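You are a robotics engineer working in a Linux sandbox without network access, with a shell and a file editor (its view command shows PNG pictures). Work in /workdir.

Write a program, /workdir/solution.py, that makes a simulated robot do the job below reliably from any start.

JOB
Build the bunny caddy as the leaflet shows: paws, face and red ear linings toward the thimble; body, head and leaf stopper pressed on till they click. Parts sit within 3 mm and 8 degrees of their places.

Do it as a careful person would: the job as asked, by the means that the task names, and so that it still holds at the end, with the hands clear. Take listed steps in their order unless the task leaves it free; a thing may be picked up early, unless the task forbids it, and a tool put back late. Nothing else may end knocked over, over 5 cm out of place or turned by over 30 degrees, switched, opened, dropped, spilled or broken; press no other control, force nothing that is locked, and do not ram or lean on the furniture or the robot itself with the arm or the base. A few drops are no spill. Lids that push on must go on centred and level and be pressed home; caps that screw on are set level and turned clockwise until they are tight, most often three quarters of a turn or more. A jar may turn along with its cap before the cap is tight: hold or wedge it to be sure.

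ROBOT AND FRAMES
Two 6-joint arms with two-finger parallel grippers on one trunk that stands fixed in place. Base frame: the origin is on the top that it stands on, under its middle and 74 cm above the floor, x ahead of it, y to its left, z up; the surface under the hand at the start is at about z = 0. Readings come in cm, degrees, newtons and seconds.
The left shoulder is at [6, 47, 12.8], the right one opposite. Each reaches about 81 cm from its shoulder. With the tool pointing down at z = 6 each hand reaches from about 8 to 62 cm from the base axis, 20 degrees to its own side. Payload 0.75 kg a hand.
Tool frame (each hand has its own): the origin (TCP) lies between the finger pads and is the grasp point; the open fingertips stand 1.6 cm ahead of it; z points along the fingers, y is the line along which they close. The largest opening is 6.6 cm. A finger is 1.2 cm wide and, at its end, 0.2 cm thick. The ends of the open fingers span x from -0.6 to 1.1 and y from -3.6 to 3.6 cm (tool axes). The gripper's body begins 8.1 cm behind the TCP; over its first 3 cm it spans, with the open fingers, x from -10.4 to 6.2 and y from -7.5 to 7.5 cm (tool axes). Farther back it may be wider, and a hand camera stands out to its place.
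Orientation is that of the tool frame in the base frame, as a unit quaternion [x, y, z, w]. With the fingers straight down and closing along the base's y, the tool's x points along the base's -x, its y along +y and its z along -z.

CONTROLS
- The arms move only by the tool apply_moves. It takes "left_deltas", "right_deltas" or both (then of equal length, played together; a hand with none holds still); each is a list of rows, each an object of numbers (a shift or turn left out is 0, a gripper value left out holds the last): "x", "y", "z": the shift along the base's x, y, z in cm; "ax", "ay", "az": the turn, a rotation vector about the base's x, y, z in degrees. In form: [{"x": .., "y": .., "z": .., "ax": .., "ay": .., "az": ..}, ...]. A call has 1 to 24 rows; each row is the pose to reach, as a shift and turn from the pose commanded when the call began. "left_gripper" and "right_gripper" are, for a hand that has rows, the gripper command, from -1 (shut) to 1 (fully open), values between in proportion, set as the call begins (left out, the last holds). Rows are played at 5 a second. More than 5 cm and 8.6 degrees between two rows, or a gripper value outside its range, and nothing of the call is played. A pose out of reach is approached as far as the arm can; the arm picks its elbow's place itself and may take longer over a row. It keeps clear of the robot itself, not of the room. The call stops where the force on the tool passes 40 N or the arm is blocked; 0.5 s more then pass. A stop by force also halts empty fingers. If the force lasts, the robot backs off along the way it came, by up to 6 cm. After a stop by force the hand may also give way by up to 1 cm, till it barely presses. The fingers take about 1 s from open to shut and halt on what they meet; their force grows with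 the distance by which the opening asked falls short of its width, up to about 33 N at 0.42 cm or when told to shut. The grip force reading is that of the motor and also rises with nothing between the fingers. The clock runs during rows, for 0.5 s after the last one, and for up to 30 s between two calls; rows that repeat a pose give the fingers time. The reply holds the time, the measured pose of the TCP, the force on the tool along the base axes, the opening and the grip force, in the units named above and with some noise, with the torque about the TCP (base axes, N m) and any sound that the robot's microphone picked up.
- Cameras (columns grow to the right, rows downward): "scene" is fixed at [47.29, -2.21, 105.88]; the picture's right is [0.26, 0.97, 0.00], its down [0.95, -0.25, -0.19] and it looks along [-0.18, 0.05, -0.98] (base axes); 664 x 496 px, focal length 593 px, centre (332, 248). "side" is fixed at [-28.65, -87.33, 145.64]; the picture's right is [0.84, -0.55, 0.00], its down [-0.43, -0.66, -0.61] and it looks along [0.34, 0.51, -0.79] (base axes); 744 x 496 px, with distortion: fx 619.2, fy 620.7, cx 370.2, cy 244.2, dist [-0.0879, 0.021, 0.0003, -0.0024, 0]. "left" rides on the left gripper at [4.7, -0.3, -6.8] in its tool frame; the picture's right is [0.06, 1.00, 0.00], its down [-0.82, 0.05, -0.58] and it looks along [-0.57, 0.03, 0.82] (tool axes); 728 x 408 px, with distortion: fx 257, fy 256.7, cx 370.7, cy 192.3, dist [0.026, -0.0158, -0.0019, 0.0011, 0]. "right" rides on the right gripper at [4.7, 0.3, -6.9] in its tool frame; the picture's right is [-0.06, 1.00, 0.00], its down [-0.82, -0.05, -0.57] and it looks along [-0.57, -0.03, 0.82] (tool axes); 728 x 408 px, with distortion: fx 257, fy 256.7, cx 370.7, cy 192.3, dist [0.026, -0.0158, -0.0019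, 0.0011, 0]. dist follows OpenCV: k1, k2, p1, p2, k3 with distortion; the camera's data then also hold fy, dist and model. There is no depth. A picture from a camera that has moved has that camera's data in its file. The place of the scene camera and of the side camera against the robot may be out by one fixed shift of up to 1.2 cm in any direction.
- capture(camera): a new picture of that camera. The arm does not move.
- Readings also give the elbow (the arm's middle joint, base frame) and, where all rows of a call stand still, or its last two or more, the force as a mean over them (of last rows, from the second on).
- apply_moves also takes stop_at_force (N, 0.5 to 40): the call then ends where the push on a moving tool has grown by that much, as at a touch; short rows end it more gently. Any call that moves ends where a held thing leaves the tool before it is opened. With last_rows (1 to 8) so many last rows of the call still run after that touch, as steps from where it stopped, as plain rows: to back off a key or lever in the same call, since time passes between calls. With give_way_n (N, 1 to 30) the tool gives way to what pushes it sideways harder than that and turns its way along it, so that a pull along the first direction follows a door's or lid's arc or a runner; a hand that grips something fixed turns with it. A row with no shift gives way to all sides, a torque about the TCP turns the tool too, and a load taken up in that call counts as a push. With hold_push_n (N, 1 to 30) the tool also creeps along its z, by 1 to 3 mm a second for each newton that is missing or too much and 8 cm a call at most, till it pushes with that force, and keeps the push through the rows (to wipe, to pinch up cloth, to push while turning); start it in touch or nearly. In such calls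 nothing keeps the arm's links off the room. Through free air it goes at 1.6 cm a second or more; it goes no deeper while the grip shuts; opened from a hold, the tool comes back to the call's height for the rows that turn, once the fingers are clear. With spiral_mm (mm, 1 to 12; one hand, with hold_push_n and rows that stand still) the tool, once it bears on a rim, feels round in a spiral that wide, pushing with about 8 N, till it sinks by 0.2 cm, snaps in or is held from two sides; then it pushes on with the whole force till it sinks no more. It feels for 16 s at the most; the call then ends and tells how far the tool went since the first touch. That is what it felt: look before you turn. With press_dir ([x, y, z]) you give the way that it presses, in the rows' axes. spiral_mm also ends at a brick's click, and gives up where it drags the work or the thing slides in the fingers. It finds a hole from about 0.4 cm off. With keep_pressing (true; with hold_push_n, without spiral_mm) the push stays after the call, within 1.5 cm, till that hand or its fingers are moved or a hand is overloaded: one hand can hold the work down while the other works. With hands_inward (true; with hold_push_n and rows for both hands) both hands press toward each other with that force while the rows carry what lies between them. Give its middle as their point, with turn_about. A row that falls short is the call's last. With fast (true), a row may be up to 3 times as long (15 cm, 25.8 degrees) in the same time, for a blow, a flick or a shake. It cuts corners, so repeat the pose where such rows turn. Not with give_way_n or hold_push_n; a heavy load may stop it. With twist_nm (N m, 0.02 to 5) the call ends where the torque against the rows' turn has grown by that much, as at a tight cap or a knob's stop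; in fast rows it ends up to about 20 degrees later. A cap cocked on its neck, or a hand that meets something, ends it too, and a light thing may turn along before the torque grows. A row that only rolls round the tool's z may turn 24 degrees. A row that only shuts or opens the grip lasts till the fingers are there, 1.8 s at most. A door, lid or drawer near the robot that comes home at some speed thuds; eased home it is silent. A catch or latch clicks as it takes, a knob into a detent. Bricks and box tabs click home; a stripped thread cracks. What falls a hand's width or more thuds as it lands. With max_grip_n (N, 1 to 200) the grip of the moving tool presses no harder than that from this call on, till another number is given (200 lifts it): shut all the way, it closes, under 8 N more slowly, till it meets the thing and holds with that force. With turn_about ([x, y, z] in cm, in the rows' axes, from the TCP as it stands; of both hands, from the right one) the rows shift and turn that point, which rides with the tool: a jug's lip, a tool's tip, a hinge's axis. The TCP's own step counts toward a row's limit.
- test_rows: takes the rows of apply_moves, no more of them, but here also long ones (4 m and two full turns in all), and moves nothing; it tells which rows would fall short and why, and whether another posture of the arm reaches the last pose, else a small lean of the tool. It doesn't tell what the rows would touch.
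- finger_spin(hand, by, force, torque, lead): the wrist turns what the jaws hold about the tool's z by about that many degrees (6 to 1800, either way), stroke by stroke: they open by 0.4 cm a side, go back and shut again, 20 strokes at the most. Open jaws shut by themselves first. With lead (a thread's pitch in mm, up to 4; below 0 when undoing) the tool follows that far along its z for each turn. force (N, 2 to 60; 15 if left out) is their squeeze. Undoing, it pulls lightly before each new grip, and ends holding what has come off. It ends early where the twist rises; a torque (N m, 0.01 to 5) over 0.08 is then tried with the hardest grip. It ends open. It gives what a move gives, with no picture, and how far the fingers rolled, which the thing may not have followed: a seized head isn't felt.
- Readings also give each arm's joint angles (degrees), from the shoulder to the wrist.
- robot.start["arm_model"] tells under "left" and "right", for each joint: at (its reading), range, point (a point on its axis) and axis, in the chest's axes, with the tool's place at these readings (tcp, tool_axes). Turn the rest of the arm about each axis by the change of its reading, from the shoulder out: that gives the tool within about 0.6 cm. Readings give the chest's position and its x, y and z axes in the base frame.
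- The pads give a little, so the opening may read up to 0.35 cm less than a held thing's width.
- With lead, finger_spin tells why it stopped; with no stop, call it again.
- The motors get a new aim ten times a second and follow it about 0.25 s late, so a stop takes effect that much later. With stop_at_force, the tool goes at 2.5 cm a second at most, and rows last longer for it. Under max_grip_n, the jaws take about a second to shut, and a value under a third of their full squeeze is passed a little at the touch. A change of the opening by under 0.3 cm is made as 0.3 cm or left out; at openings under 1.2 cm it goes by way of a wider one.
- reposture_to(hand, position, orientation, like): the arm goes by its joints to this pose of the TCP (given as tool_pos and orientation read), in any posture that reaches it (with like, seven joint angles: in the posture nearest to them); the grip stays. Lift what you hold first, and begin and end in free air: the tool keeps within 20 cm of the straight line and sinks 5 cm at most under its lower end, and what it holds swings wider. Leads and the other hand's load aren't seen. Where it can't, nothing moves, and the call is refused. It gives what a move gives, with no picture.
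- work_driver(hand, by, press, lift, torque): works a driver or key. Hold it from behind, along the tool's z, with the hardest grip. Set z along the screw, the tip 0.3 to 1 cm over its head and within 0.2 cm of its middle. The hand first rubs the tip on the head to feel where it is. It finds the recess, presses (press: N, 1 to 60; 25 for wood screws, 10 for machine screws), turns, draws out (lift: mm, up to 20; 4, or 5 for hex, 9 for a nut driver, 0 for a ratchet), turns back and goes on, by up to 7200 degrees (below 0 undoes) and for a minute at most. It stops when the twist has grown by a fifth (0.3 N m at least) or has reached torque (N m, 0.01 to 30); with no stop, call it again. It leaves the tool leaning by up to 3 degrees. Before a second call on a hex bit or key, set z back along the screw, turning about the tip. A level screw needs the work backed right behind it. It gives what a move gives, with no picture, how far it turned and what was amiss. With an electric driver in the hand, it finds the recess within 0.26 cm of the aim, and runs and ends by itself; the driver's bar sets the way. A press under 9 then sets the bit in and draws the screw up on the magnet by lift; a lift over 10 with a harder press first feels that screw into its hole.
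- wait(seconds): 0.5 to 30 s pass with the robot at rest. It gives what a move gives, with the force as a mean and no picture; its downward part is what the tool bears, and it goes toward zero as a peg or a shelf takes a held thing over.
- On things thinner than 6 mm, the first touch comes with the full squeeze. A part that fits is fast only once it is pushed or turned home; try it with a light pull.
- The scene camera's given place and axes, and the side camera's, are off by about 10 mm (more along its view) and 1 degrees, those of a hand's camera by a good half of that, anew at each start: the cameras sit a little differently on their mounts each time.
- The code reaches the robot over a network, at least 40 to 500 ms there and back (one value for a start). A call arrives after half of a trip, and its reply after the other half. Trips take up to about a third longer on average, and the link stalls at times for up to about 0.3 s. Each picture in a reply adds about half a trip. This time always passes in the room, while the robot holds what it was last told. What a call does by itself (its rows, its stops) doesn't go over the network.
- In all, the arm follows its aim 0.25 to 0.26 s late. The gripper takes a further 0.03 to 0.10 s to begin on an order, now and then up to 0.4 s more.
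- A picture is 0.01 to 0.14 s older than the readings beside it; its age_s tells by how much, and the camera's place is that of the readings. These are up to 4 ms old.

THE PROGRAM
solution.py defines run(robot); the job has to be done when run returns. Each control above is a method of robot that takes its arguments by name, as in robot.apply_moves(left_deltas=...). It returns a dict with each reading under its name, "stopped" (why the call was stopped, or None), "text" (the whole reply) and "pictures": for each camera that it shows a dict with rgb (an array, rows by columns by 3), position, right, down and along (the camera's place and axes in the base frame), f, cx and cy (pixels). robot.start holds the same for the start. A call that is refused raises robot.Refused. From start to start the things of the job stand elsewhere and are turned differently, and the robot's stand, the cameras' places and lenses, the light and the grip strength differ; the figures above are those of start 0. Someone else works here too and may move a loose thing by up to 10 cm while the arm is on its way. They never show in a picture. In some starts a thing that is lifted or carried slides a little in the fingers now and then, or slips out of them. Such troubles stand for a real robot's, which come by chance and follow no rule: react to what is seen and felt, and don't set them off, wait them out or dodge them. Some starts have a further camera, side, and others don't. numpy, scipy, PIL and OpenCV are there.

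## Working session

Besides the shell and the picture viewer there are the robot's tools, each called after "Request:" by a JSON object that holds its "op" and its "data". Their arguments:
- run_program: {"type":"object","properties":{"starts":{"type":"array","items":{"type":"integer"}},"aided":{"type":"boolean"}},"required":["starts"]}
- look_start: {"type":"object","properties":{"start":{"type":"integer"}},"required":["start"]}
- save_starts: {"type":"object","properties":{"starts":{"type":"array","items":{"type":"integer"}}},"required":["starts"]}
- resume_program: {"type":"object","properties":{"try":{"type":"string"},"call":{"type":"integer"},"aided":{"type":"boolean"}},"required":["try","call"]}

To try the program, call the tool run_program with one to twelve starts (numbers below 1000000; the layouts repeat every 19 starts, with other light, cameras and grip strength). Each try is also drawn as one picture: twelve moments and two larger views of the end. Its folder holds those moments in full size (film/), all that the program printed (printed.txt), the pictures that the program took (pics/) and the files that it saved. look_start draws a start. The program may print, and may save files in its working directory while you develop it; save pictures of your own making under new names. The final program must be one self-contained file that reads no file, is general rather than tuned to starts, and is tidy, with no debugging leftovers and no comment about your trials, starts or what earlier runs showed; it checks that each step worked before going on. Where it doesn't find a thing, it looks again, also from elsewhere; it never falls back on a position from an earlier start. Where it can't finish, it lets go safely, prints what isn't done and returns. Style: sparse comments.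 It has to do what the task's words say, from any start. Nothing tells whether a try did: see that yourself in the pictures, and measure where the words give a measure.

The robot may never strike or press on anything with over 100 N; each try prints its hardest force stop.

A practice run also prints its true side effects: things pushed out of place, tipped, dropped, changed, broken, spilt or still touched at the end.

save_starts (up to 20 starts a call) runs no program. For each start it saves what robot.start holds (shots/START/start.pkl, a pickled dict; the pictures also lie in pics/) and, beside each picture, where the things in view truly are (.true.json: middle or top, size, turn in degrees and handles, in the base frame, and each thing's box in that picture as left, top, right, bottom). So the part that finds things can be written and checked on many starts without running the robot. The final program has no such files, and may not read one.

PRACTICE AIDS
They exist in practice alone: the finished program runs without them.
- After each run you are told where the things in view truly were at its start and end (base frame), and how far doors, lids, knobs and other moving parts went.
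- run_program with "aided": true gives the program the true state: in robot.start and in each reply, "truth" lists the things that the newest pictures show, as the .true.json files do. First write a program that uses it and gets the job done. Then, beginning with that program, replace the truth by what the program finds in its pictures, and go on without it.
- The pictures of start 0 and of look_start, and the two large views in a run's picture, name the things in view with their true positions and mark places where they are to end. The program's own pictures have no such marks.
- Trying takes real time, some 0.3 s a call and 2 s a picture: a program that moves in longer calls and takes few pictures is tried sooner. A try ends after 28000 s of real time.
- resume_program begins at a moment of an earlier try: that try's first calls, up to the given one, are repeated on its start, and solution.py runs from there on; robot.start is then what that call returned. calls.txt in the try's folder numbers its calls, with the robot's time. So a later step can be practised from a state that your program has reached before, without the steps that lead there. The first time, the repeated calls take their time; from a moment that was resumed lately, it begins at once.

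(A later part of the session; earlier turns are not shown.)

```bash
cd /workdir && ls && wc -l geo.py kin.py parts.py vision.py arm.py rig.py calib.py find.py grip.py job.py devrun.py d1.py && cat runs/015_start1/dev.txt | cut -c1-220 | head -150
```

```text
arm.py
b
build.sh
calib.py
d1.py
d_survey.py
dev.py
devrun.py
find.py
geo.py
grip.py
job.py
kin.py
m1.pkl
m6.py
m7.pkl
m7.py
mosaic.py
off.py
old
parts.py
pics
rig.py
runs
shapes0.py
shots
show.py
solution.py
start0
t1.py
t2.pkl
t2.py
t3.py
t4.py
t5.py
t6.py
t7.py
t8.py
t9.py
view
vis0.py
vision.py
  366 geo.py
   54 kin.py
  120 parts.py
  228 vision.py
  132 arm.py
  275 rig.py
  120 calib.py
  317 find.py
  121 grip.py
  177 job.py
   73 devrun.py
   16 d1.py
 1999 total
  80 p2     confirm 2 [-0.02  0.06 -0.02 -0.15  0.45  0.24] at [16.1 24.6  2.1] ([16.2, 24.1, 2.0], -153.0, 101)
  88 p2   pick body True left REST score -6.6 tilts 51 52 h 2.6 cost 1.24 w 5.4 gap 5.2
  97 p3     sink to -0.35 F3: 0.17 [ 0.07 -0.01  0.04 -0.32 -0.52] Fz [4, 4, 5, 10] z [np.float64(0.61), np.float64(0.37), np.float64(0.21), np.float64(0.17)] []
 100 p3   put_down body
 107 p5     confirm 2 [-0.01 -0.08 -0.09 -0.04  0.44  0.85] at [14.4 11.5  4.2] ([14.5, 11.2, 4.2], -136.0, 0)
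 113 p5   pick body True left seat score -0.3 tilts 0 0 h 1.9 cost 0.16 w 5.44 gap 5.2
 124 p8     measure 3 [0.68 0.71] n 426 d [ 0.06 -0.03 -0.03 -0.19 -0.33  0.85] sd [0.05 0.05 0.01 0.11 0.09 0.23]
 132 p8     servo 7 [-0.03 -0.02 -0.14] [ 0.4  0.  -0.1]
 134 p8     sink to 1.30 F5: 1.19 [-0.09  0.14  0.41  0.14  0.19] Fz [4, 3] z [np.float64(1.43), np.float64(1.19)] []
 143 p8     sink to -0.35 F20: -0.37 [ 0.    0.1  -0.24 -0.34  0.05] Fz [4, 3, 4, 5, 13, 15, 12, 14, 15] z [np.float64(0.82), np.float64(0.59), np.float64(0.34), np.float64(0.18), np.float64(0.16), np.float64(0.16), np.f
 146 p8   insert body
 148 p10    measure 2 [0.75 0.74] n 396 d [-0.06  0.01  0.58  0.23  0.13  5.4 ] sd [0.06 0.06 0.01 0.13 0.1  0.25]
 148 p10  inspect body rel [0.04 0.02 0.21 0.23 0.04 5.34] [0.22 5.35] False ([29.0, 2.7, 6.6], -92.0, 0)
 163 p10    sink to -1.20 F32: -0.18 [-0.03 -0.04 -1.72 -0.89  0.07] Fz [3, 13, 14, 16, 17, 19, 20, 21] z [np.float64(0.12), np.float64(-0.07), np.float64(-0.07), np.float64(-0.09), np.float64(-0.09), np.float64(-0.09), 
 165 p10  press body
 172 p12    confirm 2 [ 0.04  0.06 -0.02 -0.01  0.   -0.  ] at [28.7 34.2  1.3] ([29.0, 33.6, 1.3], -85.0, 0)
 182 p12  pick collar True left seat score -1.6 tilts 0 0 h 0.5 cost 0.54 w 4.54 gap 4.44
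 197 p15    measure 3 [0.64 0.71 0.69] n 244 d [ 0.01  0.   -0.04  1.46  1.66 -0.02] sd [0.05 0.05 0.01 0.32 0.27 8.  ]
 198 p15    servo 1 [0.05 0.22 0.53] [-1.5 -0.3  0.1]
 201 p15    servo 1 [-0.01 -0.02  0.11] [-0.1  0.3 -0.1]
 204 p15    sink to 1.70 F5: 1.55 [-0.07  0.06  0.28  0.08 -0.26] Fz [4, 5, 4] z [np.float64(1.98), np.float64(1.72), np.float64(1.55)] ['snap']
 209 p15    sink to -0.35 F7: -0.00 [ 0.    0.02  0.04 -0.26 -0.07] Fz [4, 5, 5, 9, 11] z [np.float64(0.95), np.float64(0.44), np.float64(0.18), np.float64(0.05), np.float64(-0.0)] []
 212 p15  insert collar
 214 p17    measure 2 [0.63 0.7  0.63] n 213 d [-0.06  0.08 -0.06 -2.16 -0.6   0.01] sd [0.06 0.06 0.01 0.47 0.36 8.  ]
 214 p17  inspect collar rel [-0.11 -0.01  0.  ] [0.11 1.87] False ([28.5, 2.7, 9.0], 54.0, 0)
 222 p19    confirm 2 [-0.04  0.05 -0.13 -0.06  0.03 -0.2 ] at [21.3 48.7  2.3] ([21.7, 48.2, 2.4], 151.0, 0)
 229 p19    servo 3 [-0.15 -0.02 -0.01] [ 0.4 -1.4 -0. ]
 231 p19  pick head True left seat score -0.7 tilts 24 24 h 2.2 cost 0.16 w 5.2 gap 4.83
 242 p22    measure 3 [0.72 0.67 0.71] n 306 d [-0.12  0.14 -0.2  -3.63  0.11  2.21] sd [0.05 0.05 0.01 0.15 0.16 0.23]
 244 p22    servo 2 [ 0.06 -0.12 -0.04] [-0.1 -0.   0. ]
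 246 p22    servo 2 [ 0.08  0.12 -0.06] [ 0.9 -0.2  0.1]
 253 p22    servo 7 [ 0.03 -0.03  0.02] [0.9 0.2 0.1]
 254 p22    sink to 0.80 F5: 0.59 [ 0.03 -0.01  0.3   0.12 -0.25] Fz [7] z [np.float64(0.59)] []
 264 p22    sink to -0.35 F20: -0.42 [ 0.36 -0.1  -1.76 -1.19 -0.08] Fz [12, 13, 14, 16, 15, 13, 18, 15, 18, 19] z [np.float64(0.32), np.float64(0.28), np.float64(0.27), np.float64(0.25), np.float64(0.11), np.float64(0.1
 267 p22  insert head
 269 p24    measure 2 [0.82 0.64 0.8 ] n 267 d [-0.44  0.18  0.93  0.11  4.31 -6.47] sd [0.06 0.06 0.02 0.18 0.18 0.26]
 269 p24  inspect head rel [-0.01 -0.07  0.5  -2.8  -1.84 -6.84] [0.5  7.61] False ([28.6, 2.7, 12.3], -102.0, 4)
 296 p24    sink to -1.20 F32: -0.17 [-0.12  0.06 -4.1  -2.03 -0.28] Fz [2, 4, 8, 9, 10, 12, 14, 16, 17, 18, 19, 20, 22, 23, 25, 28, 29] z [np.float64(0.17), np.float64(-0.08), np.float64(-0.12), np.float64(-0.13), np.fl
 298 p24  press head
 306 p26    confirm 2 [-0.02  0.01  0.05  0.01  0.    0.8 ] at [37.5 31.   4.4] ([37.8, 30.4, 4.4], -85.0, 0)
 311 p26    servo 4 [ 0.04 -0.01 -0.14] [-0.6 -0.4  0.2]
 314 p26    servo 3 [-0.06  0.07 -0.15] [-0.5  0.5  0.1]
 316 p26  pick right ear True left seat score -0.5 tilts 8 10 h 4.6 cost 0.16 w 0.6 gap 0.48
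 328 p29    measure 3 [0.5  0.79 0.73] n 210 d [-0.01 -0.06 -0.08 -0.61 -0.89 -2.64] sd [0.05 0.05 0.02 0.19 0.4  0.51]
 330 p29    servo 2 [-0.01  0.04  0.25] [-0.1 -0.5  0.1]
 338 p29    servo 7 [-0.   -0.13 -0.21] [ 0.8  0.1 -0.2]
 339 p29    sink to 1.00 F5: 0.78 [-0.06 -0.02  0.36  0.13  0.03] Fz [7] z [np.float64(0.78)] []
 341 p29    sink to -0.35 F7: 0.78 [-0.07  0.06 -0.32 -0.12  0.26] Fz [3, 11] z [np.float64(0.78), np.float64(0.78)] []
 344 p29  insert right ear
 346 p31    measure 2 [0.2  0.72 0.65] n 198 d [-0.02 -0.15  0.15 -5.22 -1.28 -3.9 ] sd [0.06 0.06 0.05 0.29 0.48 1.04]
 346 p31  inspect right ear rel [ 0.15 -0.01  0.92  1.83 -4.32 -3.23] [0.93 5.7 ] False ([21.9, -12.8, 1.5], 98.0, 107)
 354 p33    confirm 2 [0.11 0.05 0.07 0.01 0.05 1.08] at [36.9 38.   4.4] ([21.9, -12.8, 1.5], 98.0, 107)
 360 p33    servo 3 [-0.04 -0.09 -0.13] [-0.1 -0.1 -0. ]
 362 p33  pick left ear True left seat score -1.3 tilts 12 9 h 5.6 cost 0.16 w 0.6 gap 0.48
 375 p36    measure 3 [0.47 0.79 0.7 ] n 213 d [ 0.18 -0.05 -0.05  1.19  0.79 -3.64] sd [0.05 0.05 0.02 0.21 0.25 0.57]
 377 p36    servo 2 [-0.06 -0.01  0.25] [-0.4 -0.1 -0.1]
 379 p36    servo 2 [ 0.08  0.05 -0.15] [0.6 0.1 0.2]
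 381 p36    servo 2 [-0.01 -0.01  0.04] [ 0.5  0.2 -0. ]
 385 p36    sink to 1.00 F5: 0.77 [-0.08 -0.13 -0.22  0.19 -0.23] Fz [15, 16, 17, 17] z [np.float64(1.19), np.float64(1.17), np.float64(1.04), np.float64(0.77)] ['thud']
 386 p36    sink to -0.35 F7: 0.74 [-0.08 -0.1  -0.22  0.2  -0.23] Fz [15] z [np.float64(0.74)] []
 389 p36  insert left ear
 391 p38    measure 2 [0.07 0.85 0.72] n 245 d [ 0.19 -0.36  0.09 -5.32  1.91 -6.64] sd [0.08 0.08 0.04 1.31 1.12 1.89]
 391 p38  inspect left ear rel [ 0.8   0.26  0.92 -2.48 -0.47 -7.33] [1.25 7.75] False ([21.9, -12.8, 1.5], 98.0, 106)
 399 p40  confirm TROUBLE the thimble is not where it was
 399 p40  pick TROUBLE the thimble is not where it was
```

```bash
cd /workdir && cat parts.py job.py d1.py devrun.py
```

```text
from geo import *


# ---------------------------------------------------------------- the kit
# Each part has its origin under its middle and faces its -y.

DECK, BOARD_TOP = 2.4, 0.8
BODY_PEG, THIMBLE_PEG, SPOOL_PEG, CARROT_HOLE, RECESS = (0, 1.8), (1.2, -4.2), (7.4, 2.2), (7.2, -3.6), (-7.2, -1.2)
SLOT_X = 1.13
UPRIGHT = pose(R=rx(90))


def peg(centre, radius, top):
    return Lathe([(radius, DECK, WOOD), (radius, top, WOOD), (0, top, WOOD)], centre, gap=0.15)


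def pit(centre, radius, top, bottom, paint):
    return Lathe([(radius, top, paint), (radius, bottom, paint), (0, bottom, paint)], centre, gap=0.15)


def mirrored(half):
    return half + [(-x, z) for x, z in half[::-1]]


def board(length, width, top):
    return Shape(Slab(oblong(24, 22), 0, BOARD_TOP - 0.05, WOOD, gap=0.8),
                 Slab(oblong(23, 21), BOARD_TOP - 0.04, BOARD_TOP, FELT, gap=0.8),
                 Slab(oblong(length, width, 0, 7), BOARD_TOP, top, BROWN, gap=0.4))


BASE = Shape(Slab(rounded(21.6, 13.2, 2.6), 0, DECK, MINT, holes=[(*CARROT_HOLE, 0.83), (*RECESS, 2.26)]),
             peg(BODY_PEG, 0.59, 4.1), peg(THIMBLE_PEG, 0.59, 3.9), peg(SPOOL_PEG, 0.39, 7.3),
             pit(CARROT_HOLE, 0.83, DECK, 0.6, DARK), pit(RECESS, 2.26, DECK, 1.8, MINT))
BODY = Shape(Lathe([(0, 1.9, DARK), (0.65, 1.9, DARK), (0.65, 0, CREAM), (2.29, 0, CREAM), (2.64, 0.6, BLUE),
                    (2.72, 1.8, BLUE), (2.69, 2.6, BLUE), (2.57, 3.4, BLUE), (2.35, 4.3, CREAM), (1.81, 5.58, CREAM),
                    (1.3, 6.2, CREAM), (0.49, 6.2, WOOD), (0.49, 8.3, WOOD), (0, 8.3, WOOD)]),
             Ball((0, 2.9, 1.3), 0.89, WHITE), *(Ball((x, -2.15, 4.2), 0.64, CREAM) for x in (-1.1, 1.1)))
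COLLAR = Shape(Lathe([(0.6, 0, PINK), (2.27, 0, PINK), (2.27, 0.9, PINK), (0.6, 0.9, DARK), (0.6, 0, DARK)]))
HEAD = Shape(Ball((0, 0, 2.2), 2.6, CREAM, [(x, 0.49, 0.33) for x in (-SLOT_X, SLOT_X)], floor=0),
             Lathe([(0, 0, DARK), (0.53, 0, CREAM), (1.39, 0, CREAM)]), Ball((0, -2.55, 2.2), 0.27, PINK),
             *(Ball((x, -2.2, 2.95), 0.22, DARK) for x in (-0.98, 0.98)),
             *(Ball((x, -2.33, 1.75), 0.36, WHITE) for x in (-0.45, 0.45)))
EAR = Shape(Slab(mirrored([(0.45, 1.4), (0.85, 2.3), (1.05, 3.8), (0.95, 5.3), (0.6, 6.6), (0.25, 7.1)]),
                 -0.3, 0.3, CREAM, UPRIGHT, gap=0.15),
            Slab(mirrored([(0.45, 0), (0.45, 1.45)]), -0.3, 0.3, CREAM, UPRIGHT, gap=0.15),
            Slab(mirrored([(0.3, 2.3), (0.65, 3.8), (0.58, 5.3), (0.25, 6.4)]), 0.3, 0.31, RED, UPRIGHT, gap=0.15))
THIMBLE = Shape(Lathe([(0, 2, GOLD), (0.65, 2, GOLD), (0.8, 0, GOLD), (0.98, 0, GOLD), (0.98, 0.22, GOLD),
                       (0.88, 0.32, GOLD), (0.77, 1.92, GOLD), (0.55, 2.13, GOLD), (0, 2.2, GOLD)], gap=0.12))
SPOOL = Shape(Lathe([(0.5, 0, WOOD), (1.7, 0, WOOD), (1.7, 0.32, WOOD), (1.62, 0.32, PURPLE), (1.62, 3.88, WOOD),
                     (1.7, 3.88, WOOD), (1.7, 4.2, WOOD), (0.5, 4.2, DARK), (0.5, 0, DARK)]))
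CUSHION = Shape(Lathe([(0, 0, WOOD), (2.2, 0, WOOD), (2.2, 2.08, WOOD), (0, 2.08, WOOD)]),
                Ball((0, 0, 2.3), (2.17, 2.17, 1.68), ROSE, floor=2.0))
CARROT = Shape(Lathe([(0, 0, ORANGE), (0.6, 0, ORANGE), (0.77, 0.2, ORANGE), (0.78, 1.75, ORANGE),
                      (1.01, 3.2, ORANGE), (1.16, 4.2, ORANGE), (1.245, 5.15, ORANGE), (1.22, 6, ORANGE),
                      (1.05, 6.4, ORANGE), (0.5, 6.4, DARK), (0.5, 3, DARK), (0, 3, DARK)], gap=0.15))
STOPPER = Shape(Lathe([(0, 0, GREEN), (0.49, 0, GREEN), (0.49, 0.9, GREEN), (0.72, 0.9, GREEN), (0.7, 1.8, GREEN),
                       (0.86, 2.94, GREEN), (0.645, 3.43, GREEN), (0, 3.43, GREEN)], gap=0.12))
BUNNY_BOARD, NOTIONS_BOARD = board(13, 3, 2.2), board(14, 4, 2.4)
LEAFLET = Shape(Slab(oblong(42, 30, 0, 15), -0.04, 0, WHITE, pose(R=rx(62)), gap=1.0),
                Hull([(x, y, z) for x in (-20.5, 20.5) for y, z in ((0.5, 0), (14.3, 26), (19.3, 0))]))
POLE = Shape(Lathe([(5, 0, NONE), (5, 14, NONE), (3, 15, NONE), (3, 70, NONE), (0, 70, NONE)], gap=2))
PEDESTAL = Shape(Lathe([(10.5, 0, NONE), (10.5, 1, NONE), (7.5, 1, NONE), (7.5, 16, NONE), (0, 16, NONE)], gap=2))


class Thing:
    """A shape at a pose; while an arm holds it, the pose is in that arm's tool frame."""

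    def __init__(self, name, shape, T=None):
        self.name, self.shape, self.pose, self.holder = name, shape, T, None

    def placed(self, tools):
        return self.pose if self.holder is None else tools[self.holder] @ self.pose


def rests(*tilts, rolls=(0,), step=20):
    """Rotations for these tilts of a part's axis, all the way round."""
    return [rz(a) @ ry(tilt) @ rz(roll) for tilt in tilts for roll in rolls
            for a in (range(0, 360, step) if tilt % 180 else [0])]


class Part(Thing):
    """A loose part.

    paint shows most at the height blob, rests are the ways it may lie, and holds the heights and widths at
    which it is gripped. It ends at seat in the frame of the thing it goes on, after sliding in by depth.
    """

    def __init__(self, name, shape, paint, blob, rests, holds, on, seat, depth, faced=False, clicks=False):
        super().__init__(name, shape)
        self.paint, self.blob, self.rests, self.holds = paint, UP * blob, rests, holds
        self.on, self.seat, self.depth, self.faced, self.clicks = on, pose(seat), depth, faced, clicks
        self.clicked, self.last = False, None

    @property
    def goal(self):
        return self.on.pose @ self.seat

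    def resting(self, xy, R, level=0):
        return pose(np.r_[xy - (R @ self.blob)[:2], level - (self.shape.cloud @ R[2]).min()], R)


def kit(base):
    """The parts in the leaflet's order."""
    body = Part('body', BODY, BLUE, 2.4, rests(0, rolls=range(0, 360, 30)) + rests(85, 101.5, rolls=(-38, -142), step=15),
                [(1.3, 5.38), (1.9, 5.44), (2.6, 5.4)], base, (*BODY_PEG, DECK), 1.7, faced=True, clicks=True)
    collar = Part('collar', COLLAR, PINK, 0.6, rests(0), [(0.5, 4.54)], body, (0, 0, 6.2), 2.1)
    head = Part('head', HEAD, CREAM, 2.2, rests(0), [(2.2, 5.2)], body, (0, 0, 7.1), 1.2, faced=True, clicks=True)
    ears = [Part(name, EAR, RED, 4.2, rests(90, rolls=(90, -90), step=15), [(4.6, 0.6), (5.6, 0.6)],
                 head, (x, 0, 3.3), 1.4, faced=True) for name, x in (('right ear', SLOT_X), ('left ear', -SLOT_X))]
    thimble = Part('thimble', THIMBLE, GOLD, 1.1, rests(0, 96, 180, step=30), [(1.0, 1.67), (1.4, 1.62)],
                   base, (*THIMBLE_PEG, DECK), 1.5)
    spool = Part('spool', SPOOL, PURPLE, 2.1, rests(0) + rests(90)[:9], [(2.1, 3.3), (2.9, 3.3)],
                 base, (*SPOOL_PEG, DECK), 4.9)
    cushion = Part('pincushion', CUSHION, ROSE, 2.8, rests(0, 90, 135, 180, step=30), [(1.5, 4.4)],
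                   base, (*RECESS, 1.8), 0.6)
    carrot = Part('carrot', CARROT, ORANGE, 3.6, rests(0, 84, 180, step=15), [(4.7, 2.42), (5.4, 2.48)],
                  base, (*CARROT_HOLE, 0.6), 1.8)
    stopper = Part('leaf stopper', STOPPER, GREEN, 2, rests(0, 85, 180), [(2.1, 1.5), (2.6, 1.62)],
                   carrot, (0, 0, 5.5), 0.9, clicks=True)
    return [body, collar, head, *ears, thimble, spool, cushion, carrot, stopper]
from grip import *


# ---------------------------------------------------------------- the job

class Job:
    def __init__(self, robot):
        self.rig = Rig(robot)
        self.scout = Scout(self.rig)
        self.base, self.parts = self.scout.base, self.scout.parts
        self.done = []

    def grounded(self, part):
        """The part's pose, raised out of whatever it seems to sink into."""
        solids = [(t.shape, t.pose) for t in (self.base, *self.scout.boards) if t.pose is not None]
        points = at(part.pose, part.shape.cloud)
        sunk = -min(points[:, 2].min(), gaps(solids, points, 0).min())
        return shifted(part.pose, UP * np.clip(sunk, 0, 0.4) * (part.shape is not EAR))

    def opening(self, arm, tool, width, most, part):
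        """The widest opening, up to most beyond width, that keeps the fingers clear."""
        choices = np.minimum(width + np.linspace(most, TIGHT, 4), WIDEST)
        clear = self.rig.clearance(arm, np.tile(arm.joints(tool), (4, 1)), choices, (part,), alone=True)
        return choices[(clear >= min(0.4, clear[-1] - 0.05)).argmax()]

    def confirm(self, part, views):
        """Refines the part's pose in fresh views; forgets it if the last of them doesn't show it there."""
        before, others = part.pose, self.scout.others(part)
        settle_pose(part, views, others)
        T = part.pose if part.faced else spun_like(part.pose, before)
        fit = Fit({part: LOOSE / 100}, views[-1:], others, (3, 2))
        part.pose = T
        if fit.score[part] < 0.3:
            part.pose = before
            self.scout.forget(part)
            raise Trouble(f'the {part.name} is not where it was')

    def pick(self, grips, move):
        """Takes the part up; tells False if it lies too differently from what the move was planned for."""
        rig, part, arm = self.rig, grips.part, move.arm
        rig.park(rig.other(arm))
        grip, width = inv(self.grounded(part)) @ move.pick, grips.width[move.kind]
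        ready = move.pick @ pose(-UP * STANDOFF)
        view = rig.watch(arm, at(part.pose, part.shape.middle), part.shape.half.min(), [at(ready, arm.mount[:3, 3])], (part,))
        rig.travel(arm, arm.joints(ready), self.opening(arm, move.pick, width, 1.9, part))
        rig.relax(arm)
        self.confirm(part, [view] * (view is not None) + [rig.capture(arm)])
        tool = part.pose @ grip
        change = offset(tool, move.pick)
        if norm(change[:3]) > 0.7 or norm(change[3:]) > 8:
            return False
        rig.servo(arm, tool @ pose(-UP * 2.6), ROUGH, rounds=3)
        rig.servo(arm, tool @ pose(-UP * 0.6), SNUG, rounds=3)
        rig.servo(arm, tool, SNUG, rounds=3)
        rig.relax(arm, 0, rows=4)
        if not width - 0.6 < arm.gap < width + 0.35:
            self.let_go(arm, part)
            return False
        held, contact = inv(arm.tool()) @ part.pose, UP * grips.height[move.kind]
        R = held[:3, :3]
        if part.shape is not HEAD:
            R = swing(R @ grip[:3, 1], Y_AXIS) @ R
        part.pose, part.holder, arm.load = pose(at(held, contact) * [1, 0, 1] - R @ contact, R), arm, part
        move.rest = move.place @ inv(grip)
        arm.anchor(rig.slide(arm, shifted(arm.tool(), UP * LIFT)))
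        return True

    def let_go(self, arm, part):
        """Opens the hand and draws it back."""
        rig = self.rig
        part.pose, part.holder, arm.load = part.placed(rig.tools()), None, None
        rig.relax(arm, rows=2)
        rig.relax(arm, self.opening(arm, arm.tool(), arm.gap + 0.2, 1.4, part), rows=3)
        arm.anchor(rig.slide(arm, arm.tool() @ pose(-UP * STANDOFF)))

    def over(self, part, goal, height, like):
        """The tool pose that holds the part that high above goal."""
        goal = goal if part.faced else spun_like(goal, like @ part.pose)
        return shifted(goal, UP * height) @ inv(part.pose)

    def put_down(self, part, move):
        rig, arm = self.rig, part.holder
        rig.travel(arm, arm.joints(self.over(part, move.rest, LIFT, move.place)))
        rig.relax(arm)
        held = part.pose
        if Fit({part: IN_HAND}, [rig.capture(arm)], self.scout.others(part), (10, 7, 5, 3, 2), STILL).score[part] < 0.4:
            part.pose = held
        rig.servo(arm, self.over(part, move.rest, 0.8, move.place), ROUGH, rounds=2)
        rig.sink(arm, self.over(part, move.rest, 0, move.place), -0.35, 3)
        self.let_go(arm, part)

    def measure(self, part, views, give):
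        """Fits the part, the base and what the part goes on together; tells the part's score."""
        before, spin = self.base.pose, part.pose
        give = {part: give, self.base: FLAT * [0.5, 0.5, 1, 1, 1, 0.5]}
        if part.on is not self.base:
            give[part.on] = np.array([0.3, 0.3, 0.05, 1.5, 1.5, 3])
        fit = Fit(give, views, self.scout.others(*give), (10, 7, 5, 3, 2, 2), (0.08, 0.25))
        for thing in self.done:
            if thing not in give:
                thing.pose = self.base.pose @ inv(before) @ thing.pose
        if not part.faced:
            part.pose = spun_like(part.pose, spin)
        self.fit = fit
        return fit.score[part]

    def sight(self, part):
        """Measures the held part against its seat, with both hands' cameras."""
        rig, arm = self.rig, part.holder
        point = at(part.goal, UP * (part.depth + 1))
        views = []
        for _ in range(2):
            view = rig.watch(rig.other(arm), point, min(part.shape.half[0], 1.5), [v.eye for v in views], (part, part.on),
                             (11, 20), (12, 55))
            views += [view] * (view is not None)
        return self.measure(part, views + [rig.capture(arm)], IN_HAND)

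    def insert(self, part, move):
        rig, arm = self.rig, part.holder

        def above(height):
            return self.over(part, part.goal, height, move.place)

        rig.travel(arm, arm.joints(above(part.depth + LIFT)))
        for _ in range(5):
            rig.servo(arm, above(part.depth + 1.1), ROUGH, rounds=2)
            rig.relax(arm)
            held = part.pose
            if self.sight(part) < 0.25:
                raise Trouble(f'the {part.name} is not seen in the hand')
            change = offset(part.pose, held)
            if norm(change[:3]) > 0.6 or norm(change[3:]) > 7:
                continue
            tip = part.pose[:3, 3]
            for height, rounds in ((0.8, 1), (0.5, 2), (0.25, 7)):
                rig.servo(arm, above(part.depth + height), FINE, tip, rounds)
            if rig.sink(arm, above(0), part.depth - 0.4, 5) < part.depth - 0.3:
                rig.heard.clear()
                rig.sink(arm, above(0), -0.35, 20 if part.clicks else 7)
                part.clicked = any('snap' in sound or 'click' in sound for sound in rig.heard)
                self.let_go(arm, part)
                return
        raise Trouble(f'the {part.name} would not go on')

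    def misfit(self, part):
        """How far the part is from its seat, in cm and degrees."""
        error = offset(part.pose, part.goal if part.faced else spun_like(part.goal, part.pose))
        return norm(error[:3]), norm(error[3:])

    def inspect(self, part):
        self.measure(part, [self.rig.capture(arm) for arm in self.rig.arms], IN_HAND)

    def press(self, part):
        """Presses on the part's top with shut fingertips till it clicks."""
        rig = self.rig
        toward, tilt, roll = grid(np.arange(0, 360, 15), np.arange(0, 51, 5), (0, 180)).T
        tip = np.c_[PAD_X + 0.4 * np.cos(np.radians(roll)) * np.minimum(tilt / 10, 1), 0 * tilt, 1.6 + 0 * tilt]
        tools = pose(at(part.pose, UP * part.shape.high[2]), leaning(toward, tilt, roll)) @ pose(-tip)
        scores = []
        for arm in rig.arms:
            q = arm.joints(np.stack([shifted(tools, UP * h) for h in (-0.5, LIFT)]))
            clear = rig.clearance(arm, q[0], 0, (part,), alone=True)
            scores.append(np.minimum(arm.chain.room(q).min(0), 20) - tilt / 2 - 99 * (clear < 0.2))
        side, best = np.unravel_index(np.argmax(scores), np.shape(scores))
        arm, tool = rig.arms[side], tools[best]
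        rig.park(rig.other(arm))
        rig.travel(arm, arm.joints(shifted(tool, UP * LIFT)), 0)
        for height in (1, 0.4):
            rig.servo(arm, shifted(tool, UP * height), SNUG, tip[best])
        rig.heard.clear()
        rig.sink(arm, tool, -1.2, 32)
        part.clicked = any('snap' in sound or 'click' in sound for sound in rig.heard)
        rig.relax(arm)
        arm.anchor(rig.slide(arm, shifted(tool, UP * LIFT)))


IN_HAND = np.array([0.5, 0.5, 0.5, 8, 8, 8])
from devrun import *
def run(robot):
    tap,job=begin(robot,('009_start1','survey')); rig=job.rig; instrument(tap,job)
    try:
        for part in job.parts:
            if part in job.done: continue
            grips=Grips(rig,part)
            for k in range(5):
                move=plan(grips,job.grounded(part),job.scout.spots(part))
                if not job.pick(grips,move): continue
                if not move.seating: job.put_down(part,move); continue
                job.insert(part,move); job.inspect(part)
                if part.clicks and not part.clicked: job.press(part)
                break
            job.done.append(part); mark(tap,part.name)
    finally: finish(tap)
from job import *
import pickle, time, os
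np.set_printoptions(precision=2,suppress=True,linewidth=220)
class Tap:
    "counts calls, logs replies"
    def __init__(s,robot,first=0): s.r=robot; s.start=robot.start; s.n=first; s.log=[]; s.pics=[]; s.tag=''; s.truth={}; s.Refused=robot.Refused
    def __getattr__(s,k):
        f=getattr(s.r,k)
        def call(**a):
            r=f(**a); s.n+=1
            for t in r.get('truth') or []: s.truth[t['name']]=t
            s.log.append(dict(n=s.n,k=k,tag=s.tag,a=a,r={x:y for x,y in r.items() if x not in('pictures','arm_model')}))
            if k=='capture':
                rig=s.job.rig
                s.pics.append(dict(n=s.n,cam=a['camera'],pic=r['pictures'][a['camera']],truth=r.get('truth'),q=[x.q for x in rig.arms],gap=[x.gap for x in rig.arms],tag=s.tag,things=things_of(s.job)))
            return r
        return call
def things_of(job): return {t.name:(t.pose,t.holder and t.holder.name) for t in job.rig.things}
def state_of(job,**more):
    return dict(things=things_of(job),arms=[{k:getattr(a,k) for k in('fault','gains','lag','command','q','gap','given_mount')} for a in job.rig.arms],done=[p.name for p in job.done],**more)
def restore(job,st):
    for a,d in zip(job.rig.arms,st['arms']):
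        for k,v in d.items(): setattr(a,k,v)
        a.correct(a.fault); a.load=None
        if np.ndim(a.lag)>1: a.lag=LAG
    for t in job.rig.things:
        t.pose,h=st['things'][t.name]; t.holder=h and job.rig.arms[h=='right']
        if h: t.holder.load=t
    job.done=[p for p in job.parts if p.name in st['done']]
def slim(start): return {k:v for k,v in start.items() if k!='pictures'}|{'pictures':{n:{k:v for k,v in start['pictures'][n].items() if k!='rgb'} for n in('left','right')}}
def begin(robot,src=None):
    "src=(run,checkpoint name)"
    if src:
        d=pickle.load(open(f'/workdir/runs/{src[0]}/ck.pkl','rb')); st=d['ck'][src[1]]
        tap=Tap(robot,st['n']); tap.start=d['start']
    else: tap=Tap(robot); tap.start=slim(robot.start)
    job=Job(tap); tap.job=job; tap.ck={}; tap.t0=time.time()
    if src: restore(job,st); tap.st=st
    return tap,job
def mark(tap,name,**more):
    tap.ck[name]=state_of(tap.job,n=tap.n,**more); tap.tag=name
    pickle.dump(dict(start=tap.start,ck=tap.ck),open('ck.pkl','wb')); print(f'[{name} call {tap.n} t {time.time()-tap.t0:.0f}]')
def finish(tap):
    arms=tap.job.rig.arms
    pickle.dump(dict(log=tap.pics,calls=tap.log,start=tap.start,fault=[a.fault for a in arms],gains=[a.gains for a in arms],base=tap.job.base.pose,things=things_of(tap.job)),open('log.pkl','wb'))
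def tell(job,part,tag,text=False):
    arm=part.holder; T=part.placed(job.rig.tools()); G=part.goal if part.faced else spun_like(part.goal,T)
    t=job.rig.robot.log[-1]['r']['text']; extra=[l for l in t.split('\n') if not l.startswith(('clock','left_','right_','chest','left joints','right joints'))]
    print(f'{tag:10}',offset(T,G),'F',arm.force.round(1),'c-q',arm.command-arm.q,'gap',arm.gap,t if text else extra or '')
def instrument(tap,job):
    "dev logging to a file"
    rig=job.rig; F=open('dev.txt','w',buffering=1)
    def say(*a): print(f'{tap.n:4d} p{len(tap.pics):<3d}',*a,file=F)
    tap.say=say
    def wrap_(obj,name,after):
        f=getattr(obj,name)
        def g(*a,**k):
            n=tap.n; pre=[t.pose for t in a if isinstance(t,Thing)]
            try: r=f(*a,**k)
            except Trouble as e: say(name,'TROUBLE',e); raise
            after(r,n,pre,*a,**k); return r
        setattr(obj,name,g)
    def tr(p):
        t=tap.truth.get(TN.get(p.name)); return (t['centre'],t['yaw'],t['tilt']) if t else ''
    wrap_(rig,'servo',lambda r,n,pre,arm,T,tol,point=(0,0,0),rounds=0: say('  servo',tap.n-n,at(arm.tool(),point)-at(T,point),offset(arm.tool(),T)[3:].round(1)) if r>1.5 or tol is FINE and rounds>3 else None)
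    wrap_(rig,'sink',lambda r,n,pre,arm,T,floor,force: say(f'  sink to {floor:.2f} F{force}: {r:.2f}',offset(arm.tool(),T)[[0,1,3,4,5]].round(2),'Fz',[round(c['r'].get(arm.name+'_mean force',[0,0,0])[2]) for c in tap.log[len(tap.log)-(tap.n-n):]],'z',[round(c['r'][arm.name+'_tool_pos'][2]-tap.log[-1]['r'][arm.name+'_tool_pos'][2]+r,2) for c in tap.log[len(tap.log)-(tap.n-n):]],rig.heard))
    wrap_(job,'measure',lambda r,n,pre,p,views,give: say('  measure',len(views),np.array([*job.fit.score.values()]),'n',int(job.fit.count[p]),'d',offset(p.pose,pre[0]),'sd',np.sqrt(np.diag(job.fit.spread[p]))))
    wrap_(job,'confirm',lambda r,n,pre,p,views: say('  confirm',len(views),offset(p.pose,pre[0]),'at',at(p.pose,p.shape.middle).round(1),tr(p)))
    wrap_(job,'pick',lambda r,n,pre,g,m: say('pick',g.part.name,r,m.arm.name,'seat' if m.seating else 'REST',f'score {m.score:.1f} tilts {angle(m.pick[:3,2],-UP):.0f} {angle(m.place[:3,2],-UP):.0f} h {g.height[m.kind]} cost {g.cost[m.kind]:.2f} w {g.width[m.kind]} gap {m.arm.gap}'))
    wrap_(job,'inspect',lambda r,n,pre,p: say('inspect',p.name,'rel',offset(inv(p.on.pose)@p.pose,p.seat) if p.faced else (inv(p.on.pose)@p.pose)[:3,3]-p.seat[:3,3],np.array(job.misfit(p)),p.clicked,tr(p)))
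    for nm in('put_down','insert','press'): wrap_(job,nm,lambda r,n,pre,p,*a,nm=nm: say(nm,p.name))
    wrap_(job.scout,'find',lambda r,n,pre,p: say('find',p.name,at(p.pose,p.shape.middle).round(1),tr(p)))
TN={'body':'bunny body','collar':'bunny collar','head':'bunny head','thimble':'thimble','spool':'wooden spool','pincushion':'pincushion','carrot':'carrot needle tube','leaf stopper':'leaf stopper','left ear':'wooden ear','right ear':'wooden ear','base':'caddy base'}
```

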